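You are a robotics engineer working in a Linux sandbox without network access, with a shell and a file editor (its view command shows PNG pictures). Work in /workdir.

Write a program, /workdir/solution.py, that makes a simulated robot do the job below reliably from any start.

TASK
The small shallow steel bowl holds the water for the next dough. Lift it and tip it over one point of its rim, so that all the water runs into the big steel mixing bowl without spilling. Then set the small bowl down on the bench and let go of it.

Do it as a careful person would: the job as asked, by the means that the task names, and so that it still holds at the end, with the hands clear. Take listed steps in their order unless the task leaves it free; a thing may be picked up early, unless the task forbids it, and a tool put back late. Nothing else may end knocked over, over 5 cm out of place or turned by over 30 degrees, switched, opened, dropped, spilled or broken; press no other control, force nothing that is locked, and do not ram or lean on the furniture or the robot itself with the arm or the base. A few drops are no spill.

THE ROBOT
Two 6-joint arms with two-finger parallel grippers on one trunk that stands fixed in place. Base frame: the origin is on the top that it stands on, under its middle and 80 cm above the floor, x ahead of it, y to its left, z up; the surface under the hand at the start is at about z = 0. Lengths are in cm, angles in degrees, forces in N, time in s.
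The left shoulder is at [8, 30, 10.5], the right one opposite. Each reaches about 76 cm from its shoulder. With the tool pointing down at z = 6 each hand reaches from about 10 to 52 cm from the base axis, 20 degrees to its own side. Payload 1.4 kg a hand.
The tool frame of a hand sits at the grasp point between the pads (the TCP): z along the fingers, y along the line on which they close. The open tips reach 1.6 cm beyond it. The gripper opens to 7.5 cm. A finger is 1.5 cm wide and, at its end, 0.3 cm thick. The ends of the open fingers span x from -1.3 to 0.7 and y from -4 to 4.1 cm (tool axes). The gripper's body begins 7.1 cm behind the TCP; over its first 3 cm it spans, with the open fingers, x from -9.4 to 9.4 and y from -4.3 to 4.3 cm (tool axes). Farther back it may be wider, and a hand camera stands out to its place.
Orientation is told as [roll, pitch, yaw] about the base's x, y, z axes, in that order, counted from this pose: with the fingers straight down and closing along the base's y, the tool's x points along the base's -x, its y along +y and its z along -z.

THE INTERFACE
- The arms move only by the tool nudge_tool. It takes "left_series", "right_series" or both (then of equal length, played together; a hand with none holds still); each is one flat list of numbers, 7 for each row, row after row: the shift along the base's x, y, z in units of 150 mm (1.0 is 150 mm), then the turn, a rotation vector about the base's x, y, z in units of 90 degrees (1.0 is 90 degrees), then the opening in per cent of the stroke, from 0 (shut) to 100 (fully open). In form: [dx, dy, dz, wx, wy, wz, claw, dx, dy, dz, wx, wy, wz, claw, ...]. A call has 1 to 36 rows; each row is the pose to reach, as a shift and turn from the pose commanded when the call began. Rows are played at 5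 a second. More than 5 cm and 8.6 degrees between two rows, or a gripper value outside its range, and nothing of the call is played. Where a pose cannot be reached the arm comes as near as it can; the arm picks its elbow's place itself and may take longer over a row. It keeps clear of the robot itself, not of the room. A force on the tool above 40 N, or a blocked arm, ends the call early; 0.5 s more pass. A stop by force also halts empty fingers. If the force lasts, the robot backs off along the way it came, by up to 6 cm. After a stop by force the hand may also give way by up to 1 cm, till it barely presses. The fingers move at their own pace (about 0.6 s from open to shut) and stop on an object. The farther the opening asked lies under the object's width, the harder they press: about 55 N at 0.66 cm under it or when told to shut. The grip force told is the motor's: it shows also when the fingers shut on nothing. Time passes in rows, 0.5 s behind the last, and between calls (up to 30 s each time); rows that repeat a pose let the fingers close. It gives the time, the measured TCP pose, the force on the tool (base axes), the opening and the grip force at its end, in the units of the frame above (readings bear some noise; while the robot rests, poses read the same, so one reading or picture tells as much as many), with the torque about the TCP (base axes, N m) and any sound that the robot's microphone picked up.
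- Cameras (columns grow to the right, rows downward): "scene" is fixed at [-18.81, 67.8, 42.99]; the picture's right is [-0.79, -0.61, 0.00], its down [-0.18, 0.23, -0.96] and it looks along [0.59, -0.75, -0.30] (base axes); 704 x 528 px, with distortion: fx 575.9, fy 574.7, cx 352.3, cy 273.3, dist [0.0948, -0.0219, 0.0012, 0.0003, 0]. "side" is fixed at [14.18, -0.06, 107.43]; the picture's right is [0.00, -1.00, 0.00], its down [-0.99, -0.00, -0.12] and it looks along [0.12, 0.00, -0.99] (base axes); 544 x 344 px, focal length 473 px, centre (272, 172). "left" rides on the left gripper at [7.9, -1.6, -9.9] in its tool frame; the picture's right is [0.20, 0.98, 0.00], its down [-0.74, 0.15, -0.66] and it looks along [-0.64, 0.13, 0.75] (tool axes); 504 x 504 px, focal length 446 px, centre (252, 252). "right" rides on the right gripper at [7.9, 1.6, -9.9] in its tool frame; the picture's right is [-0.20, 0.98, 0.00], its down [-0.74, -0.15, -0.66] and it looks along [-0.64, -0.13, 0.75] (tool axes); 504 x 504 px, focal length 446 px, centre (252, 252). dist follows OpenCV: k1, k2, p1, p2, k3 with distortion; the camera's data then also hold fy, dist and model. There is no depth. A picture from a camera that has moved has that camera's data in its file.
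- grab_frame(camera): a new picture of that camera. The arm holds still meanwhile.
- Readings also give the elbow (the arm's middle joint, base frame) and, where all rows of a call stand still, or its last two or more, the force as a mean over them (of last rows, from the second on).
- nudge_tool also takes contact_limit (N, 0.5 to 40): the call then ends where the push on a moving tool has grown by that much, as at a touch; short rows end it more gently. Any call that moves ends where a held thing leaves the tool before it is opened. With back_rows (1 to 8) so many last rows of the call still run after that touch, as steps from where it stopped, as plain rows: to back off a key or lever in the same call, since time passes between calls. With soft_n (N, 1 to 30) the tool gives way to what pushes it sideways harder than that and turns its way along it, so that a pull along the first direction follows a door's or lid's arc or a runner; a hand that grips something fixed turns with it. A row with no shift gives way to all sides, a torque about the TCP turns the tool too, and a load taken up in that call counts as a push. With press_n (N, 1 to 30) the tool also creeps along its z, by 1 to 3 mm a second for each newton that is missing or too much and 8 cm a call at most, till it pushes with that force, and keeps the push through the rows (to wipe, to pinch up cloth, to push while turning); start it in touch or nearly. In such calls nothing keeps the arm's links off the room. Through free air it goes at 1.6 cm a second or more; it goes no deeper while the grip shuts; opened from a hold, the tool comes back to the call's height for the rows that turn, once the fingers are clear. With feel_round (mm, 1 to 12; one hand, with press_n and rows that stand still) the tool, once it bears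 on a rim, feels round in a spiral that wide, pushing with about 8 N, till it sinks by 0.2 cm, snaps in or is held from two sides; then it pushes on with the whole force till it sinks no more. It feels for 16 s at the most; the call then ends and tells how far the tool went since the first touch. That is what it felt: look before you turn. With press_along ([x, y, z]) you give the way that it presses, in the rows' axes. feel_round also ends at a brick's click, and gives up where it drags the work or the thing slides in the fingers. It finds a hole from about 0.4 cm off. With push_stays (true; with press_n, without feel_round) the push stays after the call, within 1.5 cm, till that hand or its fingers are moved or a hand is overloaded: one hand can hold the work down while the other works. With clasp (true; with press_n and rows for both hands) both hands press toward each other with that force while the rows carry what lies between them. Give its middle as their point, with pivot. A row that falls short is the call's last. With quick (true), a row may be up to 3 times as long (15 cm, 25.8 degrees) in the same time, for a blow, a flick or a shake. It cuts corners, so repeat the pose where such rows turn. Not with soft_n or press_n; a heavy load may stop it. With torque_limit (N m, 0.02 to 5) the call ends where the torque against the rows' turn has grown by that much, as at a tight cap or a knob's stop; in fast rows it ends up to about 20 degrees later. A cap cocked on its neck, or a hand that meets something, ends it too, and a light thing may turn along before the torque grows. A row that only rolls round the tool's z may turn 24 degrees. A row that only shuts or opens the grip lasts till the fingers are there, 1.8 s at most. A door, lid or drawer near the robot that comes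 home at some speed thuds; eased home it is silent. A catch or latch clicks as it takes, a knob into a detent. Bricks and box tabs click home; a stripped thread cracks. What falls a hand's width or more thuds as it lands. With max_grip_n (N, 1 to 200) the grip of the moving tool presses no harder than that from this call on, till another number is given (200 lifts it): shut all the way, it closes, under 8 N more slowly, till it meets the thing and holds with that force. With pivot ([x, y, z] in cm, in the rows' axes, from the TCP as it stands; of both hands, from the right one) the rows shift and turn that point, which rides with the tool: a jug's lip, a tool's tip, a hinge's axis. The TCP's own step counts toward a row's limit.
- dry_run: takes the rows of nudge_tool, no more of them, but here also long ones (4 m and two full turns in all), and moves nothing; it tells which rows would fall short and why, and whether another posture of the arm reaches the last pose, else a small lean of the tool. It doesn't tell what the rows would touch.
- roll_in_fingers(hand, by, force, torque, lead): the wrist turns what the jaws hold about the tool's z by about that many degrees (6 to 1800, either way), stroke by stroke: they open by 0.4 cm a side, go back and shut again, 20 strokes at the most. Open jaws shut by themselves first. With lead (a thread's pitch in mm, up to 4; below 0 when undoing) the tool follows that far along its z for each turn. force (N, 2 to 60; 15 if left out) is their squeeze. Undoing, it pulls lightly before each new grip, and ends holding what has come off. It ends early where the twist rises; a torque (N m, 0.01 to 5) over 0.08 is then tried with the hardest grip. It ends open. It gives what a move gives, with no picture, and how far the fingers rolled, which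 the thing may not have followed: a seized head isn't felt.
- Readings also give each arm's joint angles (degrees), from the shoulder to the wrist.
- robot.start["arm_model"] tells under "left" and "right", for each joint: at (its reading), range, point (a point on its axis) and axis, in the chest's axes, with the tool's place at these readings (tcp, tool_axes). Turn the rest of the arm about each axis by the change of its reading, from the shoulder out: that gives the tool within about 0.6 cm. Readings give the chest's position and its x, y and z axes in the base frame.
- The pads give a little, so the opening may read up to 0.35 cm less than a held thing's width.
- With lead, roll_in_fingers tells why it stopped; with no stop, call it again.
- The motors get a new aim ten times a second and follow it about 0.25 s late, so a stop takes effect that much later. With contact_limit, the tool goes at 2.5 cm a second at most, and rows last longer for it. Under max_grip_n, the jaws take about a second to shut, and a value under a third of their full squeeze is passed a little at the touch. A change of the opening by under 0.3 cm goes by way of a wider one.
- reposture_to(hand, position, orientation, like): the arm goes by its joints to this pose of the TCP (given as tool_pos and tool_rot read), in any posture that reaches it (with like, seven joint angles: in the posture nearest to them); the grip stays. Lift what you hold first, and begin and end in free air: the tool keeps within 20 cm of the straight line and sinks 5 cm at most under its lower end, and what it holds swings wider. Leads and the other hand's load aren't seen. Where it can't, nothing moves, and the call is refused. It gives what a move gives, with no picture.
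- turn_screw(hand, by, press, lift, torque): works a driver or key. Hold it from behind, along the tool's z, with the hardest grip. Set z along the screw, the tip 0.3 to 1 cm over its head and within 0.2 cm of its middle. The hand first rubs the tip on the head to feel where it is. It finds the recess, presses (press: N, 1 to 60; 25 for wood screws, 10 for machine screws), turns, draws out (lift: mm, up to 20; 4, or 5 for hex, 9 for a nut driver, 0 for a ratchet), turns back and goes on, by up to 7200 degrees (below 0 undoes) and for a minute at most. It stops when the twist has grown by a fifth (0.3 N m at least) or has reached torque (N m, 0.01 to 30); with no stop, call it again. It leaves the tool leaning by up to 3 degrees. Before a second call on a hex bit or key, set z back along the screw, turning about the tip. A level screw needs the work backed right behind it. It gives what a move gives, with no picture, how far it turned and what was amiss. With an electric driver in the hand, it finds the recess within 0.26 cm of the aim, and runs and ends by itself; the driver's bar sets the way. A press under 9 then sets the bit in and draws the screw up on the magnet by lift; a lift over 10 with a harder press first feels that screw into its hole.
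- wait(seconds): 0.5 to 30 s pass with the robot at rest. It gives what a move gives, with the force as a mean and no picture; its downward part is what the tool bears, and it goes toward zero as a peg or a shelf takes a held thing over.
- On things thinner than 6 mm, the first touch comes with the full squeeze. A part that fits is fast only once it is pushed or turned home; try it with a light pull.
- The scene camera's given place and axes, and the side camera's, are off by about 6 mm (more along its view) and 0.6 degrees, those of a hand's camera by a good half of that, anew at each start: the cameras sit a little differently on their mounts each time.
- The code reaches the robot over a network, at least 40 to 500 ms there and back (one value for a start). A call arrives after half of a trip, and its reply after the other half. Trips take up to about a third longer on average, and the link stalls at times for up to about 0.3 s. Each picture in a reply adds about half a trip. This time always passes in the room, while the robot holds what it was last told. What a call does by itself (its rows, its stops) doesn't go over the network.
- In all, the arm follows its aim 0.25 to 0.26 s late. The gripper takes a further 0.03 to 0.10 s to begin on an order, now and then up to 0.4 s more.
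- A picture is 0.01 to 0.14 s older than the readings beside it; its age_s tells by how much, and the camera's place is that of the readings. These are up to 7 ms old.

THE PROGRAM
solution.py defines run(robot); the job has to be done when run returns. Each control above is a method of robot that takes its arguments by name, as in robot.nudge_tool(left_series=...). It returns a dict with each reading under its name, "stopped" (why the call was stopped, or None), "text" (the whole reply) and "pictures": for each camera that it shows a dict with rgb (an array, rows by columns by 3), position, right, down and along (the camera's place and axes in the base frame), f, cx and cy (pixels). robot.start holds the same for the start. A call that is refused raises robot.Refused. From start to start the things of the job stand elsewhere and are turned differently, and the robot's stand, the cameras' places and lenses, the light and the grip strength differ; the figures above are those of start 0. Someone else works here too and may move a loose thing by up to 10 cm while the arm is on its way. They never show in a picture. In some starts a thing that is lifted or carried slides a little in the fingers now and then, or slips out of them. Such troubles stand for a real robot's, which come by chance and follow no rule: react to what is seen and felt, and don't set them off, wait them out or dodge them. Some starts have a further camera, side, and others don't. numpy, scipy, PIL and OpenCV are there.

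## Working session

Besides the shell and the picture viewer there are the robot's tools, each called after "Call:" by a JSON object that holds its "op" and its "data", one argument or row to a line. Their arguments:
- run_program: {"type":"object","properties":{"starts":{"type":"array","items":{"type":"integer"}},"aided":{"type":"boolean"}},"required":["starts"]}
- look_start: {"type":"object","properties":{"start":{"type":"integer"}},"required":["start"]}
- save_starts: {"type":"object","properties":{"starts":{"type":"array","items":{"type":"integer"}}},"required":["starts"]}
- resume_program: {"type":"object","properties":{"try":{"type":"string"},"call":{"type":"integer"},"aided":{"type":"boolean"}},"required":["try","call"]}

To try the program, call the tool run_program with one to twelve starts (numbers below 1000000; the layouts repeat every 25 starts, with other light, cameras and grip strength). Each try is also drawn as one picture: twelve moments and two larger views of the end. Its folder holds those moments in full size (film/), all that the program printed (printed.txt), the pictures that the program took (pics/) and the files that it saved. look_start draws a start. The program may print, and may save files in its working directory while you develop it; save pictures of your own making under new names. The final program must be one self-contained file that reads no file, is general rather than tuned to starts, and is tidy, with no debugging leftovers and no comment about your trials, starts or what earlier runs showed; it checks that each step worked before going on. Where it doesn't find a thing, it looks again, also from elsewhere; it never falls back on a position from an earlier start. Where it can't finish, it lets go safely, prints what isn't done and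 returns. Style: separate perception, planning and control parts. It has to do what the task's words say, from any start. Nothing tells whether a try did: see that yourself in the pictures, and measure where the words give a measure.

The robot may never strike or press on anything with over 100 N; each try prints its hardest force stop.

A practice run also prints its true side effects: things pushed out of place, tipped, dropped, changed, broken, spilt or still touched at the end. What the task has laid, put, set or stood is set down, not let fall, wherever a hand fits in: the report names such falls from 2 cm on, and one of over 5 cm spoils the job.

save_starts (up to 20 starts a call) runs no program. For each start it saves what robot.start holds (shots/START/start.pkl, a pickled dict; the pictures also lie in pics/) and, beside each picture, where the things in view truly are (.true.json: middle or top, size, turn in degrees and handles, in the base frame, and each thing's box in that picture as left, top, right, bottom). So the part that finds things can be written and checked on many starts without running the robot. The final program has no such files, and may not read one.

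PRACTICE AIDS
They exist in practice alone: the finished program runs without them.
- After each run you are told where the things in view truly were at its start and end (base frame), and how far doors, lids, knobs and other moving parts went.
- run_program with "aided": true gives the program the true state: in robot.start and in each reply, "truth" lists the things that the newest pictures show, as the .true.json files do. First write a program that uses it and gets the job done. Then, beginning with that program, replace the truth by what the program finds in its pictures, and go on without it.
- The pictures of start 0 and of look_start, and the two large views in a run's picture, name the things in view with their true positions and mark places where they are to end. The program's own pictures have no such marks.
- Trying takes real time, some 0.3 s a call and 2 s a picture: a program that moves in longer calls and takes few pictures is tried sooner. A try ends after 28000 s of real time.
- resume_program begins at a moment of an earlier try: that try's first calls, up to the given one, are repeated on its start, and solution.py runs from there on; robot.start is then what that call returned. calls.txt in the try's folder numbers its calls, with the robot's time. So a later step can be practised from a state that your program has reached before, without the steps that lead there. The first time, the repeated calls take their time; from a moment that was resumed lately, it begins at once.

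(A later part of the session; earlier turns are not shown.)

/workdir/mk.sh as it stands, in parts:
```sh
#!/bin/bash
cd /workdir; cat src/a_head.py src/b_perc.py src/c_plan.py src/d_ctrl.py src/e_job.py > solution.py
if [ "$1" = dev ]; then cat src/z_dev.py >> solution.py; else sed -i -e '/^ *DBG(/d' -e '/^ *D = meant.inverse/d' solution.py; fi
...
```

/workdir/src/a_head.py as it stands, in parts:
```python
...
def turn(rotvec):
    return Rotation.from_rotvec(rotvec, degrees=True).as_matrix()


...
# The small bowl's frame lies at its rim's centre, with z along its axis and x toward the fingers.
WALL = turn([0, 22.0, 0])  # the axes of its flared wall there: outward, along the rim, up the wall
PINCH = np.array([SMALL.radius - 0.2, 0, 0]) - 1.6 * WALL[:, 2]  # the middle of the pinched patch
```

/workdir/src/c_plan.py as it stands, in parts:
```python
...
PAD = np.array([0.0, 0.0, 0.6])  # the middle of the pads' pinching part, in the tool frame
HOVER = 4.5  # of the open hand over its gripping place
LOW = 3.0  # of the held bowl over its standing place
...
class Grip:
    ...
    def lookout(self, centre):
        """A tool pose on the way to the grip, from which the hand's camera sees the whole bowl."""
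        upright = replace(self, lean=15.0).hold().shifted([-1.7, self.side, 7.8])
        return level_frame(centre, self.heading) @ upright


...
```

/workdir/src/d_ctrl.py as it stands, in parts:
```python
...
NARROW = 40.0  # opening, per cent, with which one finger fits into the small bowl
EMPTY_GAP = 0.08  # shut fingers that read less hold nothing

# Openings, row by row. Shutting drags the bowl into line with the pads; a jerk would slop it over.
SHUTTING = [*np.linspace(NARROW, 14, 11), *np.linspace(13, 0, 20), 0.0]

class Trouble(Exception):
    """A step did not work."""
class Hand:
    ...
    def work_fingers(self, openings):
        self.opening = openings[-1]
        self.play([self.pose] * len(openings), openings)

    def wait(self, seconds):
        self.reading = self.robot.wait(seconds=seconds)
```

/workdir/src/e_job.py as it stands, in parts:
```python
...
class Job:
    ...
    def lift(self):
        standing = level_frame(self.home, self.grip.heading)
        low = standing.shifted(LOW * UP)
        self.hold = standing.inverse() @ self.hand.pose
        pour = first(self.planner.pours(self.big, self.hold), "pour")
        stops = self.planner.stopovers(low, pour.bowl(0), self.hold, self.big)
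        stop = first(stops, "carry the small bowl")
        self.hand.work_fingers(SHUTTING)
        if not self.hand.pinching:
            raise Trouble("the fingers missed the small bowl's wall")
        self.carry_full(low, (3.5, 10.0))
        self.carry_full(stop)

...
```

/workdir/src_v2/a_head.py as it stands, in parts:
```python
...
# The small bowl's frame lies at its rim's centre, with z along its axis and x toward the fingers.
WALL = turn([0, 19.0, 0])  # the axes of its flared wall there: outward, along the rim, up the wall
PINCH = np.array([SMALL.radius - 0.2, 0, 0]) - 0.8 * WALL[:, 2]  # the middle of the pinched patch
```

```bash
cd /workdir; cp -r src src_v3; python3 - <<'E'
import re
def sub(f,a,b):
    s=open(f).read(); assert a in s,(f,a); open(f,'w').write(s.replace(a,b))
sub('src/a_head.py','turn([0, 22.0, 0])','turn([0, 19.0, 0])')
sub('src/a_head.py','- 1.6 * WALL','- 0.9 * WALL')
sub('src/c_plan.py','HOVER = 4.5','HOVER = 3.8')
sub('src/c_plan.py','[-1.7, self.side, 7.8]','[-2.0, self.side, 7.1]')
sub('src/d_ctrl.py','SHUTTING = [*np.linspace(NARROW, 14, 11), *np.linspace(13, 0, 20), 0.0]',
 'SHUTTING = [*np.linspace(NARROW, 14, 11), *np.linspace(13, 5, 13), 0.0, 0.0]\nSQUEEZING = [12.0, 12.0, 9.0, 7.0, 0.0, 0.0]')
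sub('src/d_ctrl.py','EMPTY_GAP = 0.08  # shut fingers that read less hold nothing\n','EMPTY_GAP = 0.08  # shut fingers that read less hold nothing\nFIRM = 25.0  # N\n')
sub('src/d_ctrl.py','''    def wait(self, seconds):''','''    def pinch(self):
        for openings in (SHUTTING, SQUEEZING, SQUEEZING):
            self.work_fingers(openings)
            if not self.pinching:
                raise Trouble("the fingers missed the small bowl's wall")
            if self.reading[self.name + "_grip_force"] >= FIRM:
                return

    def wait(self, seconds):''')
sub('src/e_job.py','''        self.hand.work_fingers(SHUTTING)
        if not self.hand.pinching:
            raise Trouble("the fingers missed the small bowl's wall")
''','''        self.hand.pinch()
''')
E
./mk.sh dev
```

```text
(no output)
```

Call:
{"op": "run_program", "data": {
  "starts": [11,19,13,14,15,17,18,20,21,22,23,24],
  "aided": true
}}

```text
start 11: the program ran to its end; ended at 88 s after 39 calls; force stops 0; side effects: none; picture: runs/011_start11/film.png
truly, at the start (base frame, cm): small steel bowl middle [25.6, 31.3, 2.1], turned 126.0 degrees; steel mixing bowl middle [36.8, -7.7, 6.3], turned 53.0 degrees; open bag of flour middle [53.0, -43.0, 9.4], turned -98.0 degrees; sunflower oil bottle middle [59.0, 35.0, 13.7], turned -80.0 degrees; sponge middle [21.0, -37.0, 1.6]; lid middle [59.0, 35.0, 26.8], turned -80.0 degrees; dial middle [19.0, 55.0, 4.8], turned to 0.0 degrees (shut 0.0, open 355.0); kitchen timer middle [19.0, 55.0, 1.7], turned -90.0 degrees
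truly, at the end (base frame, cm): small steel bowl middle [23.0, 33.5, 2.1], turned -138.0 degrees; steel mixing bowl middle [36.8, -7.7, 6.3], turned 53.0 degrees; sponge middle [21.0, -37.0, 1.6]; open bag of flour middle [53.0, -43.0, 9.4], turned -98.0 degrees; lid middle [59.0, 35.0, 26.8], turned -80.0 degrees; sunflower oil bottle middle [59.0, 35.0, 13.7], turned -80.0 degrees; bread bags box middle [41.0, 62.0, 12.0], turned -94.0 degrees; dial middle [19.0, 55.0, 4.8], turned to 0.0 degrees (shut 0.0, open 355.0); kitchen timer middle [19.0, 55.0, 1.7], turned -90.0 degrees
truly, parts that move: dial turns from 0 (shut) to 355 (open) degrees: 0 at the start, 0 to 0 on the way, 0 at the end
 [-0.6   1.59  0.24]
      [19 t41] [30.16, 27.41, 20.13] gap 0.29 F [-1.2, -0.6, -3.3]  
      [20 pic left] [('small', [31.6, 31.8, 19.2], 1), ('steel', [36.8, -7.7, 6.3], 0)]
  held 0.37 shift [0.05 0.   0.27] rot [0.26 0.16 0.65]
  Pour(spot=array([37.48, -6.22,  0.  ]), heading=np.float64(-170.80719811212842), swivel=np.float64(30.0), lip_side=np.float64(20.0))
      [22 t48] [27.63, -9.14, 20.09] gap 0.29 F [-0.5, 3.5, -3.4]  
      [23 pic left] [('small', [32.2, -9.3, 18.7], 3), ('steel', [36.8, -7.7, 6.3], 0)]
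  held 0.34 shift [0.02 0.   0.22] rot [ 0.58  0.02 -0.54]
      [24 pic side] [('small', [32.2, -9.3, 18.7], 3), ('steel', [36.8, -7.7, 6.3], 0)]
  survey side mixing bowl rim [36.31 -7.17 12.33] [-0.  0.  1.] 0.86
      [25 t58] [36.48, -4.18, 24.58] gap 0.26 F [0.2, -1.2, 0.8]  
      [26 t60] [36.48, -4.18, 24.56] gap 0.26 F [0.7, 0.0, 0.5]  
      [27 pic left] [('small', [36.6, -6.8, 20.1], 95), ('steel', [36.8, -7.7, 6.3], 0)]
  held 0.45 shift [0.07 0.   0.09] rot [-0.34  1.69 -0.27]
      [28 t65] [27.4, -9.43, 20.07] gap 0.25 F [0.0, 1.1, -1.2]  
      [29 t70] [30.51, 27.3, 20.38] gap 0.25 F [-1.1, -1.4, -2.6]  
      [30 pic left] [('small', [32.0, 31.6, 19.5], 2), ('steel', [36.8, -7.7, 6.3], 0)]
  held 0.38 shift [0.   0.   0.18] rot [ 0.18  0.06 -0.43]
      [31 t73] [26.98, 26.79, 6.24] gap 0.02 F [1.8, 0.0, 0.6]  
Trouble: the small bowl is no longer in the fingers.
      [32 t74] [26.97, 26.79, 6.23] gap 0.02 F [0.3, 0.1, -0.6] stopped in row 1 (left hand): the held thing left the tool; the commanded pose is now the measured one ['stopped in row 1 (left hand): the held thing left the tool; the commanded pose is now the measured one']
Trouble: the left arm was stopped (stopped in row 1 (left hand): the held thing left the tool; the commanded pose is now the measured one).
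      [33 t78] [26.98, 26.8, 6.24] gap 2.77 F [-0.9, 0.1, 0.6]  
      [34 t81] [27.4, 25.52, 9.79] gap 2.77 F [-1.4, 2.7, -1.9]  
      [35 t83] [25.84, 28.44, 10.54] gap 2.77 F [-1.9, 0.6, -1.7]  
      [36 pic left] [('small', [23.0, 33.5, 2.1], 0), ('steel', [36.8, -7.7, 6.3], 0)]
  standing small bowl rim [22.99 33.87  3.73] [ 0.01 -0.    1.  ] 0.63
      [37 t87] [35.73, 30.04, 32.89] gap 2.77 F [2.0, -1.8, 3.6]  
Done: the water is poured and the small bowl stands on the bench.
      [38 pic side] [('small', [23.0, 33.5, 2.1], 0), ('steel', [36.8, -7.7, 6.3], 0)]
      [39 pic scene] [('small', [23.0, 33.5, 2.1], 0), ('steel', [36.8, -7.7, 6.3], 0)]

start 19: the program ran to its end; ended at 84 s after 40 calls; force stops 0; side effects: none; picture: runs/011_start19/film.png
truly, at the start (base frame, cm): small steel bowl middle [24.0, 41.6, 2.1], turned -148.0 degrees; steel mixing bowl middle [26.6, 0.0, 6.3], turned -62.0 degrees; dial middle [19.0, 65.0, 4.8], turned to 0.0 degrees (shut 0.0, open 355.0); kitchen timer middle [19.0, 65.0, 1.7], turned -90.0 degrees; open bag of flour middle [53.0, -33.0, 9.4], turned -98.0 degrees; sponge middle [21.0, -27.0, 1.6]; bread bags box middle [41.0, 72.0, 12.0], turned -94.0 degrees; sunflower oil bottle middle [59.0, 45.0, 13.7], turned -80.0 degrees
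truly, at the end (base frame, cm): small steel bowl middle [22.1, 43.2, 2.1], turned -67.0 degrees; steel mixing bowl middle [26.6, 0.0, 6.3], turned -63.0 degrees; open bag of flour middle [53.0, -33.0, 9.4], turned -98.0 degrees; sponge middle [21.0, -27.0, 1.6]; lid middle [59.0, 45.0, 26.8], turned -80.0 degrees; sunflower oil bottle middle [59.0, 45.0, 13.7], turned -80.0 degrees
truly, parts that move: dial turns from 0 (shut) to 355 (open) degrees: 0 at the start, 0 to 0 on the way, 0 at the end
 1.11  2.18 -0.94]
      [20 t39] [28.56, 39.33, 20.11] gap 0.31 F [-0.8, -1.6, -4.0]  
      [21 pic left] [('small', [27.3, 44.4, 18.7], 2), ('steel', [26.6, 0.0, 6.3], 0)]
  held 0.37 shift [ 0.02 -0.   -0.09] rot [ 2.89  0.67 -0.05]
  Pour(spot=array([28.67,  1.27,  0.  ]), heading=np.float64(-189.05032614524663), swivel=np.float64(60.0), lip_side=np.float64(20.0))
      [23 t46] [17.89, 1.87, 20.36] gap 0.31 F [-0.2, 2.2, -1.3]  
      [24 pic left] [('small', [22.5, 1.1, 18.8], 5), ('steel', [26.6, 0.0, 6.3], 0)]
  held 0.41 shift [ 0.03 -0.   -0.11] rot [ 4.1  -0.03 -1.71]
      [25 pic side] [('small', [22.5, 1.1, 18.8], 5), ('steel', [26.6, 0.0, 6.3], 0)]
  survey side mixing bowl rim [27.4   0.5  12.27] [ 0. -0.  1.] 0.88
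      [26 t55] [27.49, 2.99, 24.6] gap 0.27 F [-0.1, -0.6, 0.2]  
      [27 t57] [27.49, 2.99, 24.6] gap 0.27 F [-0.4, -0.8, 0.4]  
      [28 pic left] [('small', [28.2, 0.1, 20.3], 95), ('steel', [26.6, 0.0, 6.3], 0)]
  held 0.47 shift [ 0.06 -0.   -0.28] rot [ 3.45  2.09 -1.79]
      [29 t63] [17.99, 1.52, 20.7] gap 0.28 F [0.0, -1.3, 0.7]  
      [30 t67] [27.0, 38.97, 20.66] gap 0.28 F [1.7, -0.5, 0.8]  
      [31 pic left] [('small', [27.2, 44.2, 19.3], 2), ('steel', [26.6, 0.0, 6.3], 0)]
  held 0.36 shift [ 0.04 -0.   -0.08] rot [ 3.42  0.52 -0.51]
      [32 t71] [27.22, 37.91, 6.38] gap 0.0 F [-0.8, 0.5, 2.0]  
Trouble: the small bowl is no longer in the fingers.
      [33 t72] [27.2, 37.91, 6.36] gap 0.0 F [-0.1, -0.1, -1.4] stopped in row 1 (left hand): the held thing left the tool; the commanded pose is now the measured one ['stopped in row 1 (left hand): the held thing left the tool; the commanded pose is now the measured one']
Trouble: the left arm was stopped (stopped in row 1 (left hand): the held thing left the tool; the commanded pose is now the measured one).
      [34 t75] [27.2, 37.91, 6.36] gap 2.77 F [-0.7, -0.7, -0.2]  
      [35 t78] [28.09, 36.97, 9.92] gap 2.77 F [-1.7, 0.7, -0.6]  
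      [36 t80] [25.35, 38.83, 10.42] gap 2.77 F [1.0, -1.4, 0.7]  
      [37 pic left] [('small', [22.1, 43.2, 2.1], 0), ('steel', [26.6, 0.0, 6.3], 0)]
  standing small bowl rim [22.2  43.2   3.61] [-0.01  0.02  1.  ] 0.72
      [38 t84] [35.81, 29.99, 32.72] gap 2.77 F [-2.1, 0.3, -3.3]  
Done: the water is poured and the small bowl stands on the bench.
      [39 pic side] [('small', [22.1, 43.2, 2.1], 0), ('steel', [26.6, 0.0, 6.3], 0)]
      [40 pic scene] [('small', [22.1, 43.2, 2.1], 0), ('steel', [26.6, 0.0, 6.3], 0)]

start 13: the program ran to its end; ended at 76 s after 38 calls; force stops 0; side effects: none; picture: runs/011_start13/film.png
truly, at the start (base frame, cm): small steel bowl middle [36.9, 30.9, 2.1], turned -165.0 degrees; steel mixing bowl middle [31.1, -3.5, 6.3], turned -3.0 degrees; open bag of flour middle [53.0, -43.0, 9.4], turned -98.0 degrees; sunflower oil bottle middle [59.0, 35.0, 13.7], turned -80.0 degrees; sponge middle [21.0, -37.0, 1.6]; lid middle [59.0, 35.0, 26.8], turned -80.0 degrees; bread bags box middle [41.0, 62.0, 12.0], turned -94.0 degrees
truly, at the end (base frame, cm): small steel bowl middle [37.1, 31.1, 2.1], turned -162.0 degrees; steel mixing bowl middle [31.1, -3.5, 6.3], turned -3.0 degrees; sponge middle [21.0, -37.0, 1.6]; lid middle [59.0, 35.0, 26.8], turned -80.0 degrees; open bag of flour middle [53.0, -43.0, 9.4], turned -98.0 degrees; sunflower oil bottle middle [59.0, 35.0, 13.7], turned -80.0 degrees; bread bags box middle [41.0, 62.0, 12.0], turned -94.0 degrees
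 [36.23, 25.84, 3.2] gap 0.42 F [-0.4, 0.3, -0.2]  
      [15 t30] [36.0, 25.75, 6.07] gap 0.37 F [2.7, -0.5, -2.0]  
      [16 pic left] [('small', [36.7, 30.8, 4.4], 3), ('steel', [31.1, -3.5, 6.3], 0)]
  held 0.52 shift [ 0.11  0.   -0.25] rot [-3.42 -0.32  0.2 ]
      [17 t33] [32.45, 27.21, 20.44] gap 0.33 F [-0.6, -0.8, -4.1]  
      [18 pic left] [('small', [35.6, 31.0, 18.8], 1), ('steel', [31.1, -3.5, 6.3], 0)]
  held 0.42 shift [ 0.09  0.   -0.27] rot [-3.75 -0.33  0.4 ]
  Pour(spot=array([31.53, -2.75,  0.  ]), heading=np.float64(-159.0477441808409), swivel=np.float64(30.0), lip_side=np.float64(20.0))
      [20 t39] [22.43, -7.71, 20.61] gap 0.31 F [-0.3, 4.4, -4.1]  
      [21 pic left] [('small', [27.3, -6.3, 18.8], 1), ('steel', [31.1, -3.5, 6.3], 0)]
  held 0.41 shift [-0.03  0.   -0.19] rot [-2.44 -1.31  0.38]
      [22 pic side] [('small', [27.3, -6.3, 18.8], 1), ('steel', [31.1, -3.5, 6.3], 0)]
  survey side mixing bowl rim [30.57 -3.91 12.55] [0. 0. 1.] 0.90
      [23 t48] [30.23, -0.6, 24.6] gap 0.27 F [-0.7, -0.1, 1.4]  
      [24 t50] [30.23, -0.6, 24.58] gap 0.27 F [-1.3, 0.1, 1.2]  
      [25 pic left] [('small', [31.2, -3.5, 20.0], 97), ('steel', [31.1, -3.5, 6.3], 0)]
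  held 0.52 shift [-0.02  0.   -0.22] rot [-3.58 -0.64  0.58]
      [26 t55] [22.21, -7.87, 20.49] gap 0.27 F [1.6, -1.6, 1.5]  
      [27 t59] [32.6, 27.05, 20.53] gap 0.22 F [1.6, -1.0, 0.6]  
      [28 pic left] [('small', [36.1, 30.7, 18.8], 5), ('steel', [31.1, -3.5, 6.3], 0)]
  held 0.49 shift [ 0.03  0.   -0.67] rot [ 0.87  0.52 -0.36]
      [29 t62] [36.01, 25.74, 6.97] gap 0.22 F [-0.3, 1.5, -0.3]  
      [30 pic left] [('small', [36.9, 30.8, 5.1], 1), ('steel', [31.1, -3.5, 6.3], 0)]
  held 0.56 shift [ 0.09  0.   -0.56] rot [ 1.37  0.05 -0.17]
      [31 t65] [36.2, 25.91, 3.94] gap 0.21 F [-2.2, 0.6, 2.5]  
      [32 t68] [36.3, 26.0, 3.85] gap 2.81 F [0.1, -0.7, -1.1]  
      [33 t71] [36.21, 24.75, 7.3] gap 2.81 F [0.5, 0.4, -2.2]  
      [34 t73] [35.66, 28.08, 10.69] gap 2.81 F [-3.4, 0.0, -1.3]  
      [35 pic left] [('small', [37.1, 31.1, 2.1], 0), ('steel', [31.1, -3.5, 6.3], 0)]
  standing small bowl rim [37.27 31.31  3.63] [0.01 0.   1.  ] 0.77
      [36 t76] [35.74, 30.11, 32.71] gap 2.81 F [1.0, -0.2, 1.6]  
Done: the water is poured and the small bowl stands on the bench.
      [37 pic side] [('small', [37.1, 31.1, 2.1], 0), ('steel', [31.1, -3.5, 6.3], 0)]
      [38 pic scene] [('small', [37.1, 31.1, 2.1], 0), ('steel', [31.1, -3.5, 6.3], 0)]

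start 14: the program ran to its end; ended at 90 s after 40 calls; force stops 0; side effects: none; picture: runs/011_start14/film.png
truly, at the start (base frame, cm): small steel bowl middle [29.6, 23.0, 2.1], turned 170.0 degrees; steel mixing bowl middle [30.7, -10.2, 6.3], turned -65.0 degrees; sunflower oil bottle middle [54.0, 35.0, 13.7], turned -80.0 degrees; open bag of flour middle [48.0, -43.0, 9.4], turned -98.0 degrees; lid middle [54.0, 35.0, 26.8], turned -80.0 degrees; sponge middle [16.0, -37.0, 1.6]; bread bags box middle [36.0, 62.0, 12.0], turned -94.0 degrees; dial middle [14.0, 55.0, 4.8], turned to 0.0 degrees (shut 0.0, open 355.0); kitchen timer middle [14.0, 55.0, 1.7], turned -90.0 degrees
truly, at the end (base frame, cm): small steel bowl middle [30.1, 23.4, 2.1], turned 175.0 degrees; steel mixing bowl middle [30.7, -10.2, 6.3], turned -65.0 degrees; lid middle [54.0, 35.0, 26.8], turned -80.0 degrees; open bag of flour middle [48.0, -43.0, 9.4], turned -98.0 degrees; sponge middle [16.0, -37.0, 1.6]; sunflower oil bottle middle [54.0, 35.0, 13.7], turned -80.0 degrees; bread bags box middle [36.0, 62.0, 12.0], turned -94.0 degrees; dial middle [14.0, 55.0, 4.8], turned to 0.0 degrees (shut 0.0, open 355.0)
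truly, parts that move: dial turns from 0 (shut) to 355 (open) degrees: 0 at the start, 0 to 0 on the way, 0 at the end
.07, 3.06] gap 0.4 F [0.5, -0.4, -0.1]  
      [17 t36] [29.05, 17.99, 5.9] gap 0.4 F [-1.0, 0.0, -2.6]  
      [18 pic left] [('small', [29.7, 22.9, 4.8], 1), ('steel', [30.7, -10.2, 6.3], 0)]
  held 0.55 shift [0.08 0.   0.23] rot [-0.92 -0.04 -0.24]
      [19 t41] [26.43, 20.37, 20.07] gap 0.32 F [1.7, -1.1, 1.0]  
      [20 pic left] [('small', [30.8, 23.0, 18.0], 1), ('steel', [30.7, -10.2, 6.3], 0)]
  held 0.57 shift [ 0.1   0.   -0.72] rot [ 0.15 -0.71  1.01]
  Pour(spot=array([31.72, -9.62,  0.  ]), heading=np.float64(-178.82960341191188), swivel=np.float64(30.0), lip_side=np.float64(20.0))
      [22 t47] [21.2, -11.41, 20.96] gap 0.32 F [-1.1, 4.2, -3.8]  
      [23 pic left] [('small', [26.3, -11.9, 18.3], 3), ('steel', [30.7, -10.2, 6.3], 0)]
  held 0.5 shift [ 0.07  0.   -0.76] rot [ 0.44 -0.83  0.59]
      [24 pic side] [('small', [26.3, -12.0, 18.3], 3), ('steel', [30.7, -10.2, 6.3], 0)]
  survey side mixing bowl rim [ 30.46 -10.39  12.8 ] [-0. -0.  1.] 0.76
      [25 t57] [31.8, -6.64, 24.85] gap 0.23 F [1.4, -0.4, 0.3]  
      [26 t59] [31.8, -6.64, 24.83] gap 0.23 F [0.0, -0.4, 1.0]  
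      [27 pic left] [('small', [31.4, -10.8, 20.0], 98), ('steel', [30.7, -10.2, 6.3], 0)]
  held 0.55 shift [ 0.1   0.   -0.82] rot [0.8  0.11 1.05]
      [28 t64] [21.03, -11.32, 20.93] gap 0.2 F [0.2, -1.5, 1.0]  
      [29 t68] [26.55, 19.9, 21.25] gap 0.2 F [-0.1, -0.3, 0.9]  
      [30 pic left] [('small', [31.2, 22.4, 18.9], 1), ('steel', [30.7, -10.2, 6.3], 0)]
  held 0.64 shift [ 0.15  0.   -1.16] rot [ 2.71 -0.3   1.01]
      [31 t73] [29.0, 17.7, 7.3] gap 0.2 F [-1.2, 0.1, 0.2]  
      [32 pic left] [('small', [29.7, 23.0, 4.9], 0), ('steel', [30.7, -10.2, 6.3], 0)]
  held 0.63 shift [ 0.14  0.   -1.16] rot [ 2.66 -0.27  1.14]
      [33 t76] [29.23, 17.93, 4.43] gap 0.2 F [1.4, -2.9, 3.8]  
      [34 t80] [29.3, 17.88, 4.35] gap 2.85 F [-1.0, 0.2, 0.2]  
      [35 t83] [29.12, 16.58, 7.74] gap 2.85 F [-0.5, 2.6, -1.9]  
      [36 t85] [28.54, 20.09, 10.47] gap 2.85 F [-1.0, 1.3, -1.2]  
      [37 pic left] [('small', [30.1, 23.4, 2.1], 0), ('steel', [30.7, -10.2, 6.3], 0)]
  standing small bowl rim [30.07 23.65  3.57] [ 0.01 -0.    1.  ] 0.74
      [38 t89] [35.78, 30.04, 32.85] gap 2.85 F [1.4, -1.6, -0.5]  
Done: the water is poured and the small bowl stands on the bench.
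      [39 pic side] [('small', [30.1, 23.4, 2.1], 0), ('steel', [30.7, -10.2, 6.3], 0)]
      [40 pic scene] [('small', [30.1, 23.4, 2.1], 0), ('steel', [30.7, -10.2, 6.3], 0)]

start 15: the program ran to its end; ended at 77 s after 38 calls; force stops 0; side effects: none; picture: runs/011_start15/film.png
truly, at the start (base frame, cm): small steel bowl middle [29.7, 16.9, 2.1], turned 134.0 degrees; steel mixing bowl middle [27.0, -14.2, 6.3], turned -93.0 degrees; open bag of flour middle [53.0, -43.0, 9.4], turned -98.0 degrees; sunflower oil bottle middle [59.0, 35.0, 13.7], turned -80.0 degrees; sponge middle [21.0, -37.0, 1.6]; lid middle [59.0, 35.0, 26.8], turned -80.0 degrees; bread bags box middle [41.0, 62.0, 12.0], turned -94.0 degrees; dial middle [19.0, 55.0, 4.8], turned to 0.0 degrees (shut 0.0, open 355.0); kitchen timer middle [19.0, 55.0, 1.7], turned -90.0 degrees
truly, at the end (base frame, cm): small steel bowl middle [27.2, 17.3, 2.1], turned 157.0 degrees; steel mixing bowl middle [34.5, -11.4, 6.3], turned -93.0 degrees; sponge middle [21.0, -37.0, 1.6]; lid middle [59.0, 35.0, 26.8], turned -80.0 degrees; open bag of flour middle [53.0, -43.0, 9.4], turned -98.0 degrees; sunflower oil bottle middle [59.0, 35.0, 13.7], turned -80.0 degrees; bread bags box middle [41.0, 62.0, 12.0], turned -94.0 degrees; dial middle [19.0, 55.0, 4.8], turned to 0.0 degrees (shut 0.0, open 355.0); kitchen timer middle [19.0, 55.0, 1.7], turned -90.0 degrees
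truly, parts that move: dial turns from 0 (shut) to 355 (open) degrees: 0 at the start, 0 to 0 on the way, 0 at the end
  0.23] 0.56
      [16 t25] [29.98, 21.69, 4.46] gap 3.01 F [-2.7, 0.2, -0.5]  
      [17 pic left] [('small', [29.7, 16.9, 2.1], 0), ('steel', [34.5, -11.4, 6.3], 0)]
  near rim [29.55 16.54  4.8 ] [ 0. -0.  1.] 0.56 [-0.03  0.07  0.06]
  off [-0.13  0.03 -0.02] 0.94
      [18 t37] [29.88, 21.67, 4.47] gap 0.54 F [-1.6, -1.5, 0.0]  
      [19 t39] [29.96, 21.67, 4.46] gap 0.46 F [-0.3, 0.9, 2.1]  
      [20 t41] [29.8, 21.78, 7.15] gap 0.46 F [0.7, 0.3, -4.1]  
      [21 pic left] [('small', [29.8, 17.1, 4.7], 1), ('steel', [34.5, -11.4, 6.3], 0)]
  held 0.49 shift [0.11 0.   0.1 ] rot [ 2.31  0.21 -0.9 ]
      [22 t45] [27.1, 21.98, 20.22] gap 0.46 F [0.4, 0.5, -3.0]  
      [23 pic left] [('small', [28.6, 17.8, 17.5], 2), ('steel', [34.5, -11.4, 6.3], 0)]
  held 0.39 shift [0.07 0.   0.07] rot [ 2.46  0.4  -1.26]
  Pour(spot=array([ 32.96, -11.7 ,   0.  ]), heading=np.float64(64.6233646863099), swivel=np.float64(-30.0), lip_side=np.float64(-20.0))
      [25 t49] [39.2, -3.05, 20.09] gap 0.48 F [-4.3, 3.9, -4.9]  
      [26 pic left] [('small', [38.1, -6.6, 17.1], 2), ('steel', [34.5, -11.4, 6.3], 0)]
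  held 0.4 shift [0.06 0.   0.01] rot [ 2.42  0.45 -0.72]
      [27 pic side] [('small', [38.1, -6.6, 17.1], 2), ('steel', [34.5, -11.4, 6.3], 0)]
  survey side mixing bowl rim [ 34.2  -10.85  12.09] [-0. -0.  1.] 0.89
      [28 t58] [31.15, -10.19, 24.65] gap 0.41 F [-0.2, 1.3, 0.8]  
      [29 t61] [31.15, -10.19, 24.65] gap 0.42 F [-0.6, 1.2, 0.6]  
      [30 pic left] [('small', [35.1, -11.5, 18.3], 101), ('steel', [34.5, -11.4, 6.3], 0)]
  held 0.4 shift [0.05 0.   0.05] rot [ 2.33  0.27 -0.88]
      [31 t66] [38.63, -2.89, 20.22] gap 0.42 F [3.1, -2.4, 0.9]  
      [32 t69] [27.51, 21.85, 20.42] gap 0.02 F [1.2, -0.5, 0.9]  
Trouble: the small bowl is no longer in the fingers.
      [33 t73] [27.38, 21.82, 20.36] gap 2.81 F [0.3, 0.4, 0.3]  
      [34 pic left] [('small', [27.2, 17.3, 2.1], 0), ('steel', [34.5, -11.4, 6.3], 0)]
  standing small bowl rim [33.34 21.52  4.16] [ 0. -0.  1.] 0.04
      [35 t76] [35.86, 29.92, 32.88] gap 2.81 F [-1.4, -0.6, -2.9]  
      [36 pic side] [('small', [27.2, 17.3, 2.1], 0), ('steel', [34.5, -11.4, 6.3], 0)]
  survey side small bowl rim [26.71 17.63  4.37] [-0. -0.  1.] 1.00
Done: the water is poured and the small bowl stands on the bench.
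      [37 pic side] [('small', [27.2, 17.3, 2.1], 0), ('steel', [34.5, -11.4, 6.3], 0)]
      [38 pic scene] [('small', [27.2, 17.3, 2.1], 0), ('steel', [34.5, -11.4, 6.3], 0)]

start 17: the program ran to its end; ended at 95 s after 42 calls; force stops 0; side effects: none; picture: runs/011_start17/film.png
truly, at the start (base frame, cm): small steel bowl middle [35.3, 27.7, 2.1], turned 51.0 degrees; steel mixing bowl middle [31.5, -1.1, 6.3], turned 107.0 degrees; open bag of flour middle [53.0, -33.0, 9.4], turned -98.0 degrees; sponge middle [21.0, -27.0, 1.6]; sunflower oil bottle middle [59.0, 45.0, 13.7], turned -80.0 degrees; lid middle [59.0, 45.0, 26.8], turned -80.0 degrees; bread bags box middle [41.0, 72.0, 12.0], turned -94.0 degrees
truly, at the end (base frame, cm): small steel bowl middle [35.5, 27.5, 2.1], turned 49.0 degrees; steel mixing bowl middle [31.5, -1.1, 6.3], turned 107.0 degrees; open bag of flour middle [53.0, -33.0, 9.4], turned -98.0 degrees; sponge middle [21.0, -27.0, 1.6]; lid middle [59.0, 45.0, 26.8], turned -80.0 degrees; sunflower oil bottle middle [59.0, 45.0, 13.7], turned -80.0 degrees
t38] [30.51, 26.77, 3.47] gap 0.28 F [0.3, -0.2, -0.4]  
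      [19 t41] [30.36, 26.95, 6.34] gap 0.28 F [-1.4, 0.1, -2.4]  
      [20 pic left] [('small', [35.1, 27.8, 4.9], 1), ('steel', [31.5, -1.1, 6.3], 0)]
  held 0.44 shift [0.11 0.   0.09] rot [-1.08  0.06  0.54]
      [21 t45] [32.14, 24.08, 20.16] gap 0.28 F [-1.2, 1.4, -4.9]  
      [22 pic left] [('small', [35.6, 27.4, 18.7], 1), ('steel', [31.5, -1.1, 6.3], 0)]
  held 0.42 shift [0.12 0.   0.09] rot [-1.53  0.14  1.07]
  Pour(spot=array([32.97, -0.04,  0.  ]), heading=np.float64(-155.15024131048193), swivel=np.float64(30.0), lip_side=np.float64(20.0))
      [24 t51] [24.31, -5.84, 20.36] gap 0.27 F [-0.9, 4.8, -4.1]  
      [25 pic left] [('small', [29.0, -4.0, 18.4], 3), ('steel', [31.5, -1.1, 6.3], 0)]
  held 0.37 shift [0.02 0.   0.08] rot [ 2.73 -1.31  0.7 ]
      [26 pic side] [('small', [29.0, -4.0, 18.4], 3), ('steel', [31.5, -1.1, 6.3], 0)]
  survey side mixing bowl rim [32.12 -1.26 13.39] [-0. -0.  1.] 0.85
      [27 t61] [31.67, 1.93, 24.42] gap 0.22 F [2.2, -1.2, 0.0]  
      [28 t63] [31.67, 1.93, 24.41] gap 0.22 F [1.8, -0.6, -0.8]  
      [29 pic left] [('small', [32.7, -1.1, 19.4], 96), ('steel', [31.5, -1.1, 6.3], 0)]
  held 0.5 shift [ 0.08  0.   -0.72] rot [1.01 0.2  0.03]
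      [30 t69] [23.94, -6.02, 21.27] gap 0.2 F [1.1, -0.3, 1.2]  
      [31 t73] [30.98, 25.56, 21.07] gap 0.2 F [2.9, -0.7, 1.3]  
      [32 pic left] [('small', [35.6, 27.8, 18.5], 2), ('steel', [31.5, -1.1, 6.3], 0)]
  held 0.51 shift [ 0.07  0.   -1.03] rot [-1.03 -0.31  0.56]
      [33 t76] [30.1, 26.81, 7.34] gap 0.2 F [-1.8, -1.1, -0.3]  
      [34 pic left] [('small', [35.2, 27.5, 4.8], 0), ('steel', [31.5, -1.1, 6.3], 0)]
  held 0.5 shift [ 0.12  0.   -1.01] rot [-1.02 -0.19  0.39]
      [35 t80] [30.34, 26.9, 4.52] gap 0.2 F [0.4, 0.5, 4.5]  
      [36 t84] [30.47, 26.82, 4.52] gap 2.78 F [1.0, 0.6, -0.3]  
      [37 t86] [29.26, 26.56, 7.98] gap 2.78 F [-2.0, -0.3, -1.1]  
      [38 t89] [32.27, 27.96, 10.71] gap 2.78 F [-1.9, 0.9, -1.7]  
      [39 pic left] [('small', [35.5, 27.5, 2.1], 0), ('steel', [31.5, -1.1, 6.3], 0)]
  standing small bowl rim [35.72 27.33  3.82] [ 0.01 -0.    1.  ] 0.74
      [40 t94] [36.08, 30.04, 32.95] gap 2.78 F [-1.0, 0.1, -2.5]  
Done: the water is poured and the small bowl stands on the bench.
      [41 pic side] [('small', [35.5, 27.5, 2.1], 0), ('steel', [31.5, -1.1, 6.3], 0)]
      [42 pic scene] [('small', [35.5, 27.5, 2.1], 0), ('steel', [31.5, -1.1, 6.3], 0)]

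start 18: the program ran to its end; ended at 83 s after 38 calls; force stops 0; side effects: none; picture: runs/011_start18/film.png
truly, at the start (base frame, cm): small steel bowl middle [21.9, 25.9, 2.1], turned -4.0 degrees; steel mixing bowl middle [23.9, -5.4, 6.3], turned 91.0 degrees; open bag of flour middle [53.0, -33.0, 9.4], turned -98.0 degrees; sponge middle [21.0, -27.0, 1.6]; sunflower oil bottle middle [59.0, 45.0, 13.7], turned -80.0 degrees; dial middle [19.0, 65.0, 4.8], turned to 0.0 degrees (shut 0.0, open 355.0); bread bags box middle [41.0, 72.0, 12.0], turned -94.0 degrees; kitchen timer middle [19.0, 65.0, 1.7], turned -90.0 degrees
truly, at the end (base frame, cm): small steel bowl middle [22.0, 25.9, 2.1], turned -6.0 degrees; steel mixing bowl middle [23.9, -5.4, 6.3], turned 91.0 degrees; open bag of flour middle [53.0, -33.0, 9.4], turned -98.0 degrees; sponge middle [21.0, -27.0, 1.6]; sunflower oil bottle middle [59.0, 45.0, 13.7], turned -80.0 degrees
truly, parts that move: dial turns from 0 (shut) to 355 (open) degrees: 0 at the start, 0 to 0 on the way, 0 at the end
45, 20.51, 3.47] gap 0.36 F [-0.7, 1.5, 1.1]  
      [15 t33] [21.4, 20.22, 6.42] gap 0.36 F [1.2, 0.5, -2.3]  
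      [16 pic left] [('small', [22.0, 25.5, 4.9], 1), ('steel', [23.9, -5.4, 6.3], 0)]
  held 0.46 shift [ 0.1  -0.    0.07] rot [-1.08  0.07  0.12]
      [17 t37] [27.75, 19.27, 20.12] gap 0.37 F [-1.1, 0.8, -4.1]  
      [18 pic left] [('small', [30.7, 23.3, 18.5], 2), ('steel', [23.9, -5.4, 6.3], 0)]
  held 0.43 shift [ 0.08 -0.    0.04] rot [-1.45  0.13  0.51]
  Pour(spot=array([24.54, -4.7 ,  0.  ]), heading=np.float64(-169.0102253857543), swivel=np.float64(30.0), lip_side=np.float64(20.0))
      [20 t42] [14.68, -7.96, 20.31] gap 0.36 F [0.2, 3.8, -4.0]  
      [21 pic left] [('small', [19.7, -7.1, 18.1], 2), ('steel', [23.9, -5.4, 6.3], 0)]
  held 0.43 shift [-0.01 -0.   -0.02] rot [-0.43  0.04 -1.34]
      [22 pic side] [('small', [19.7, -7.1, 18.1], 2), ('steel', [23.9, -5.4, 6.3], 0)]
  survey side mixing bowl rim [23.36 -5.67 12.22] [-0. -0.  1.] 0.69
      [23 t52] [23.76, -2.58, 24.59] gap 0.33 F [0.0, -0.8, 1.0]  
      [24 t54] [23.76, -2.58, 24.57] gap 0.33 F [-1.6, -0.7, 1.2]  
      [25 pic left] [('small', [24.5, -5.5, 19.5], 99), ('steel', [23.9, -5.4, 6.3], 0)]
  held 0.44 shift [ 0.04 -0.    0.02] rot [-0.76  0.24 -0.65]
      [26 t59] [14.46, -8.19, 20.41] gap 0.33 F [0.3, -1.2, 0.6]  
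      [27 t63] [28.1, 19.1, 20.29] gap 0.33 F [0.3, -1.2, 1.3]  
      [28 pic left] [('small', [31.0, 23.1, 18.7], 1), ('steel', [23.9, -5.4, 6.3], 0)]
  held 0.41 shift [ 0.07 -0.    0.03] rot [-0.98  0.17 -0.02]
      [29 t66] [21.18, 20.57, 6.32] gap 0.33 F [0.9, -2.1, 0.1]  
      [30 pic left] [('small', [21.8, 25.8, 4.9], 0), ('steel', [23.9, -5.4, 6.3], 0)]
  held 0.49 shift [ 0.09 -0.    0.05] rot [-0.96  0.11  0.1 ]
      [31 t70] [21.28, 20.61, 3.44] gap 0.33 F [0.7, -2.1, 3.3]  
      [32 t73] [21.34, 20.73, 3.38] gap 2.73 F [0.7, -0.9, 0.0]  
      [33 t76] [21.36, 19.33, 6.96] gap 2.73 F [0.3, 3.1, -0.9]  
      [34 t78] [20.74, 22.73, 10.65] gap 2.73 F [-1.0, 1.3, -0.6]  
      [35 pic left] [('small', [22.0, 25.9, 2.1], 0), ('steel', [23.9, -5.4, 6.3], 0)]
  standing small bowl rim [21.93 25.9   3.77] [0.01 0.   1.  ] 0.80
      [36 t82] [35.77, 29.98, 32.9] gap 2.73 F [-0.6, -0.6, -2.7]  
Done: the water is poured and the small bowl stands on the bench.
      [37 pic side] [('small', [22.0, 25.9, 2.1], 0), ('steel', [23.9, -5.4, 6.3], 0)]
      [38 pic scene] [('small', [22.0, 25.9, 2.1], 0), ('steel', [23.9, -5.4, 6.3], 0)]

start 20: the program ran to its end; ended at 95 s after 40 calls; force stops 0; side effects: none; picture: runs/011_start20/film.png
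truly, at the start (base frame, cm): small steel bowl middle [25.7, 23.3, 2.1], turned -26.0 degrees; steel mixing bowl middle [32.6, -1.7, 6.3], turned 89.0 degrees; sunflower oil bottle middle [59.0, 40.0, 13.7], turned -80.0 degrees; open bag of flour middle [53.0, -38.0, 9.4], turned -98.0 degrees; sponge middle [21.0, -32.0, 1.6]; lid middle [59.0, 40.0, 26.8], turned -80.0 degrees; bread bags box middle [41.0, 67.0, 12.0], turned -94.0 degrees
truly, at the end (base frame, cm): small steel bowl middle [26.0, 23.0, 2.1], turned -22.0 degrees; steel mixing bowl middle [32.6, -1.7, 6.3], turned 89.0 degrees; sponge middle [21.0, -32.0, 1.6]; open bag of flour middle [53.0, -38.0, 9.4], turned -98.0 degrees; lid middle [59.0, 40.0, 26.8], turned -80.0 degrees; sunflower oil bottle middle [59.0, 40.0, 13.7], turned -80.0 degrees; bread bags box middle [41.0, 67.0, 12.0], turned -94.0 degrees
    [16 t37] [28.42, 27.51, 3.66] gap 0.5 F [-0.7, 1.4, -0.5]  
      [17 t40] [28.48, 27.78, 6.5] gap 0.49 F [0.7, -0.6, -3.0]  
      [18 pic left] [('small', [25.8, 23.3, 4.9], 2), ('steel', [32.6, -1.7, 6.3], 0)]
  held 0.51 shift [ 0.08 -0.    0.2 ] rot [2.34 0.6  0.17]
      [19 t44] [30.08, 26.6, 20.0] gap 0.49 F [-1.6, 0.4, -3.0]  
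      [20 pic left] [('small', [30.1, 21.7, 17.8], 2), ('steel', [32.6, -1.7, 6.3], 0)]
  held 0.44 shift [ 0.08 -0.    0.19] rot [2.27 0.52 0.41]
  Pour(spot=array([31.68, -2.41,  0.  ]), heading=np.float64(70.43750650425687), swivel=np.float64(-60.0), lip_side=np.float64(-0.0))
      [22 t50] [34.83, 7.84, 20.0] gap 0.49 F [-2.9, 1.5, -3.8]  
      [23 pic left] [('small', [33.5, 3.9, 17.5], 3), ('steel', [32.6, -1.7, 6.3], 0)]
  held 0.51 shift [ 0.08 -0.    0.17] rot [2.15 0.51 0.7 ]
      [24 pic side] [('small', [33.5, 3.9, 17.5], 3), ('steel', [32.6, -1.7, 6.3], 0)]
  survey side mixing bowl rim [32.63 -1.26 12.2 ] [-0.  0.  1.] 0.95
      [25 t60] [30.51, -2.73, 25.01] gap 0.42 F [0.6, -2.4, -0.4]  
      [26 t62] [30.5, -2.73, 25.0] gap 0.42 F [1.3, -2.6, 1.5]  
      [27 pic left] [('small', [33.6, -2.1, 19.4], 101), ('steel', [32.6, -1.7, 6.3], 0)]
  held 0.49 shift [ 0.07 -0.    0.17] rot [2.31 0.82 0.39]
      [28 t69] [34.78, 7.85, 20.2] gap 0.42 F [-2.3, 0.3, -3.4]  
      [29 t72] [26.55, 27.83, 20.26] gap 0.4 F [1.0, -0.7, 1.3]  
      [30 pic left] [('small', [26.8, 22.7, 18.2], 4), ('steel', [32.6, -1.7, 6.3], 0)]
  held 0.39 shift [ 0.06 -0.    0.16] rot [-0.94  0.82  0.87]
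      [31 t76] [28.2, 27.57, 6.62] gap 0.4 F [-1.9, -0.2, 0.1]  
      [32 pic left] [('small', [25.7, 23.2, 5.1], 0), ('steel', [32.6, -1.7, 6.3], 0)]
  held 0.5 shift [ 0.09 -0.    0.27] rot [-0.96  0.7  -0.19]
      [33 t80] [28.5, 27.43, 3.59] gap 0.4 F [0.2, 3.1, 6.7]  
      [34 t84] [28.44, 27.36, 3.44] gap 2.77 F [-0.4, -0.1, -0.3]  
      [35 t87] [29.13, 28.41, 6.91] gap 2.77 F [0.6, -1.4, -2.2]  
      [36 t89] [26.75, 26.41, 11.06] gap 2.77 F [-3.0, -1.9, -1.7]  
      [37 pic left] [('small', [26.0, 23.0, 2.1], 0), ('steel', [32.6, -1.7, 6.3], 0)]
  standing small bowl rim [26.13 22.96  3.87] [ 0.   -0.01  1.  ] 0.73
      [38 t94] [35.86, 29.96, 32.85] gap 2.77 F [0.3, 0.1, 2.5]  
Done: the water is poured and the small bowl stands on the bench.
      [39 pic side] [('small', [26.0, 23.0, 2.1], 0), ('steel', [32.6, -1.7, 6.3], 0)]
      [40 pic scene] [('small', [26.0, 23.0, 2.1], 0), ('steel', [32.6, -1.7, 6.3], 0)]

start 21: the program ran to its end; ended at 80 s after 40 calls; force stops 0; side effects: none; picture: runs/011_start21/film.png
truly, at the start (base frame, cm): small steel bowl middle [24.3, 28.3, 2.1], turned -178.0 degrees; steel mixing bowl middle [23.0, -9.1, 6.3], turned -171.0 degrees; sunflower oil bottle middle [59.0, 30.0, 13.7], turned -80.0 degrees; open bag of flour middle [53.0, -48.0, 9.4], turned -98.0 degrees; lid middle [59.0, 30.0, 26.8], turned -80.0 degrees; sponge middle [21.0, -42.0, 1.6]; bread bags box middle [41.0, 57.0, 12.0], turned -94.0 degrees; dial middle [19.0, 50.0, 4.8], turned to 0.0 degrees (shut 0.0, open 355.0)
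truly, at the end (base frame, cm): small steel bowl middle [24.5, 28.5, 2.1], turned -175.0 degrees; steel mixing bowl middle [23.0, -9.1, 6.3], turned -171.0 degrees; sponge middle [21.0, -42.0, 1.6]; lid middle [59.0, 30.0, 26.8], turned -80.0 degrees; open bag of flour middle [53.0, -48.0, 9.4], turned -98.0 degrees; sunflower oil bottle middle [59.0, 30.0, 13.7], turned -80.0 degrees; bread bags box middle [41.0, 57.0, 12.0], turned -94.0 degrees; dial middle [19.0, 50.0, 4.8], turned to 0.0 degrees (shut 0.0, open 355.0); kitchen timer middle [19.0, 50.0, 1.7], turned -90.0 degrees
truly, parts that move: dial turns from 0 (shut) to 355 (open) degrees: 0 at the start, 0 to 0 on the way, 0 at the end
[16 t30] [25.35, 23.98, 3.47] gap 0.44 F [0.8, -1.4, 0.5]  
      [17 t32] [25.53, 23.65, 6.28] gap 0.44 F [-0.2, -0.2, -2.6]  
      [18 pic left] [('small', [24.6, 28.0, 4.8], 1), ('steel', [23.0, -9.1, 6.3], 0)]
  held 0.51 shift [0.07 0.   0.08] rot [-1.07 -0.16 -1.06]
      [19 t36] [29.45, 24.15, 20.12] gap 0.44 F [-1.1, 0.8, -3.5]  
      [20 pic left] [('small', [31.2, 28.0, 19.2], 2), ('steel', [23.0, -9.1, 6.3], 0)]
  held 0.42 shift [0.1  0.   0.08] rot [-1.47 -0.53 -1.1 ]
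  Pour(spot=array([24.01, -8.92,  0.  ]), heading=np.float64(-202.1647090973953), swivel=np.float64(60.0), lip_side=np.float64(20.0))
      [22 t41] [14.19, -6.17, 20.14] gap 0.34 F [0.7, 3.8, -5.5]  
      [23 pic left] [('small', [17.7, -9.1, 19.2], 4), ('steel', [23.0, -9.1, 6.3], 0)]
  held 0.48 shift [ 0.09 -0.    0.05] rot [-0.4   0.1   0.16]
      [24 pic side] [('small', [17.7, -9.1, 19.2], 4), ('steel', [23.0, -9.1, 6.3], 0)]
  survey side mixing bowl rim [22.57 -9.38 12.24] [-0. -0.  1.] 0.90
      [25 t50] [22.88, -6.94, 24.6] gap 0.28 F [-0.7, -0.6, 0.9]  
      [26 t52] [22.89, -6.93, 24.6] gap 0.33 F [-1.3, -0.8, 0.7]  
      [27 pic left] [('small', [22.4, -9.3, 20.6], 96), ('steel', [23.0, -9.1, 6.3], 0)]
  held 0.45 shift [0.1  0.   0.05] rot [-0.26  0.34 -0.19]
      [28 t57] [13.92, -6.31, 20.26] gap 0.3 F [0.5, -2.4, 1.3]  
      [29 t62] [29.86, 23.69, 20.42] gap 0.3 F [-0.6, 0.6, -0.9]  
      [30 pic left] [('small', [31.8, 27.5, 19.5], 3), ('steel', [23.0, -9.1, 6.3], 0)]
  held 0.43 shift [ 0.07 -0.   -0.03] rot [-0.19  0.21 -0.86]
      [31 t64] [25.34, 24.11, 6.55] gap 0.3 F [0.9, -2.3, 0.7]  
      [32 pic left] [('small', [24.3, 28.5, 5.1], 0), ('steel', [23.0, -9.1, 6.3], 0)]
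  held 0.53 shift [0.11 0.   0.04] rot [ 0.03  0.25 -0.4 ]
      [33 t68] [25.4, 24.01, 3.46] gap 0.3 F [-1.8, -0.5, 6.8]  
      [34 t71] [25.45, 24.03, 3.48] gap 2.8 F [-0.1, 0.9, -0.3]  
      [35 t74] [25.73, 22.78, 6.98] gap 2.8 F [-1.1, 3.3, -0.9]  
      [36 t76] [24.35, 25.79, 10.63] gap 2.8 F [-1.8, 0.8, -1.0]  
      [37 pic left] [('small', [24.5, 28.5, 2.1], 0), ('steel', [23.0, -9.1, 6.3], 0)]
  standing small bowl rim [24.87 29.23  3.88] [0.01 0.   1.  ] 0.74
      [38 t80] [35.6, 29.92, 32.84] gap 2.8 F [-0.8, -0.9, -2.4]  
Done: the water is poured and the small bowl stands on the bench.
      [39 pic side] [('small', [24.5, 28.5, 2.1], 0), ('steel', [23.0, -9.1, 6.3], 0)]
      [40 pic scene] [('small', [24.5, 28.5, 2.1], 0), ('steel', [23.0, -9.1, 6.3], 0)]

start 22: the program ran to its end; ended at 76 s after 38 calls; force stops 0; side effects: none; picture: runs/011_start22/film.png
truly, at the start (base frame, cm): small steel bowl middle [34.7, 34.5, 2.1], turned -166.0 degrees; steel mixing bowl middle [29.3, -0.8, 6.3], turned 138.0 degrees; open bag of flour middle [53.0, -33.0, 9.4], turned -98.0 degrees; sponge middle [21.0, -27.0, 1.6]; sunflower oil bottle middle [59.0, 45.0, 13.7], turned -80.0 degrees; lid middle [59.0, 45.0, 26.8], turned -80.0 degrees; bread bags box middle [41.0, 72.0, 12.0], turned -94.0 degrees
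truly, at the end (base frame, cm): small steel bowl middle [35.1, 34.8, 2.1], turned -167.0 degrees; steel mixing bowl middle [29.3, -0.8, 6.3], turned 138.0 degrees; open bag of flour middle [53.0, -33.0, 9.4], turned -98.0 degrees; sponge middle [21.0, -27.0, 1.6]; lid middle [59.0, 45.0, 26.8], turned -80.0 degrees; sunflower oil bottle middle [59.0, 45.0, 13.7], turned -80.0 degrees
 [14 t28] [33.62, 29.38, 3.96] gap 0.32 F [0.1, 0.6, 0.5]  
      [15 t30] [33.42, 29.32, 6.74] gap 0.32 F [0.7, -0.5, -2.9]  
      [16 pic left] [('small', [34.6, 34.2, 4.7], 1), ('steel', [29.3, -0.8, 6.3], 0)]
  held 0.46 shift [0.1  0.   0.05] rot [-1.14  0.14  0.08]
      [17 t33] [32.65, 30.4, 20.12] gap 0.31 F [-0.1, -0.4, -3.0]  
      [18 pic left] [('small', [35.4, 34.5, 17.7], 3), ('steel', [29.3, -0.8, 6.3], 0)]
  held 0.47 shift [ 0.1   0.   -0.33] rot [ 0.3   0.29 -0.12]
  Pour(spot=array([30.28,  0.8 ,  0.  ]), heading=np.float64(-157.45603118251398), swivel=np.float64(30.0), lip_side=np.float64(20.0))
      [20 t39] [21.42, -4.58, 20.74] gap 0.26 F [-0.4, 3.0, -4.1]  
      [21 pic left] [('small', [26.6, -2.0, 17.5], 1), ('steel', [29.3, -0.8, 6.3], 0)]
  held 0.33 shift [ 0.06  0.   -0.61] rot [ 2.56 -2.12  0.7 ]
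      [22 pic side] [('small', [26.6, -2.0, 17.5], 1), ('steel', [29.3, -0.8, 6.3], 0)]
  survey side mixing bowl rim [29.36 -0.39 13.11] [-0. -0.  1.] 0.86
      [23 t48] [29.13, 3.4, 24.79] gap 0.19 F [-0.4, -0.7, 0.6]  
      [24 t50] [29.13, 3.41, 24.78] gap 0.19 F [-0.4, -0.8, 0.9]  
      [25 pic left] [('small', [30.0, 0.9, 19.3], 95), ('steel', [29.3, -0.8, 6.3], 0)]
  held 0.46 shift [ 0.1  0.  -0.8] rot [1.98 0.12 0.25]
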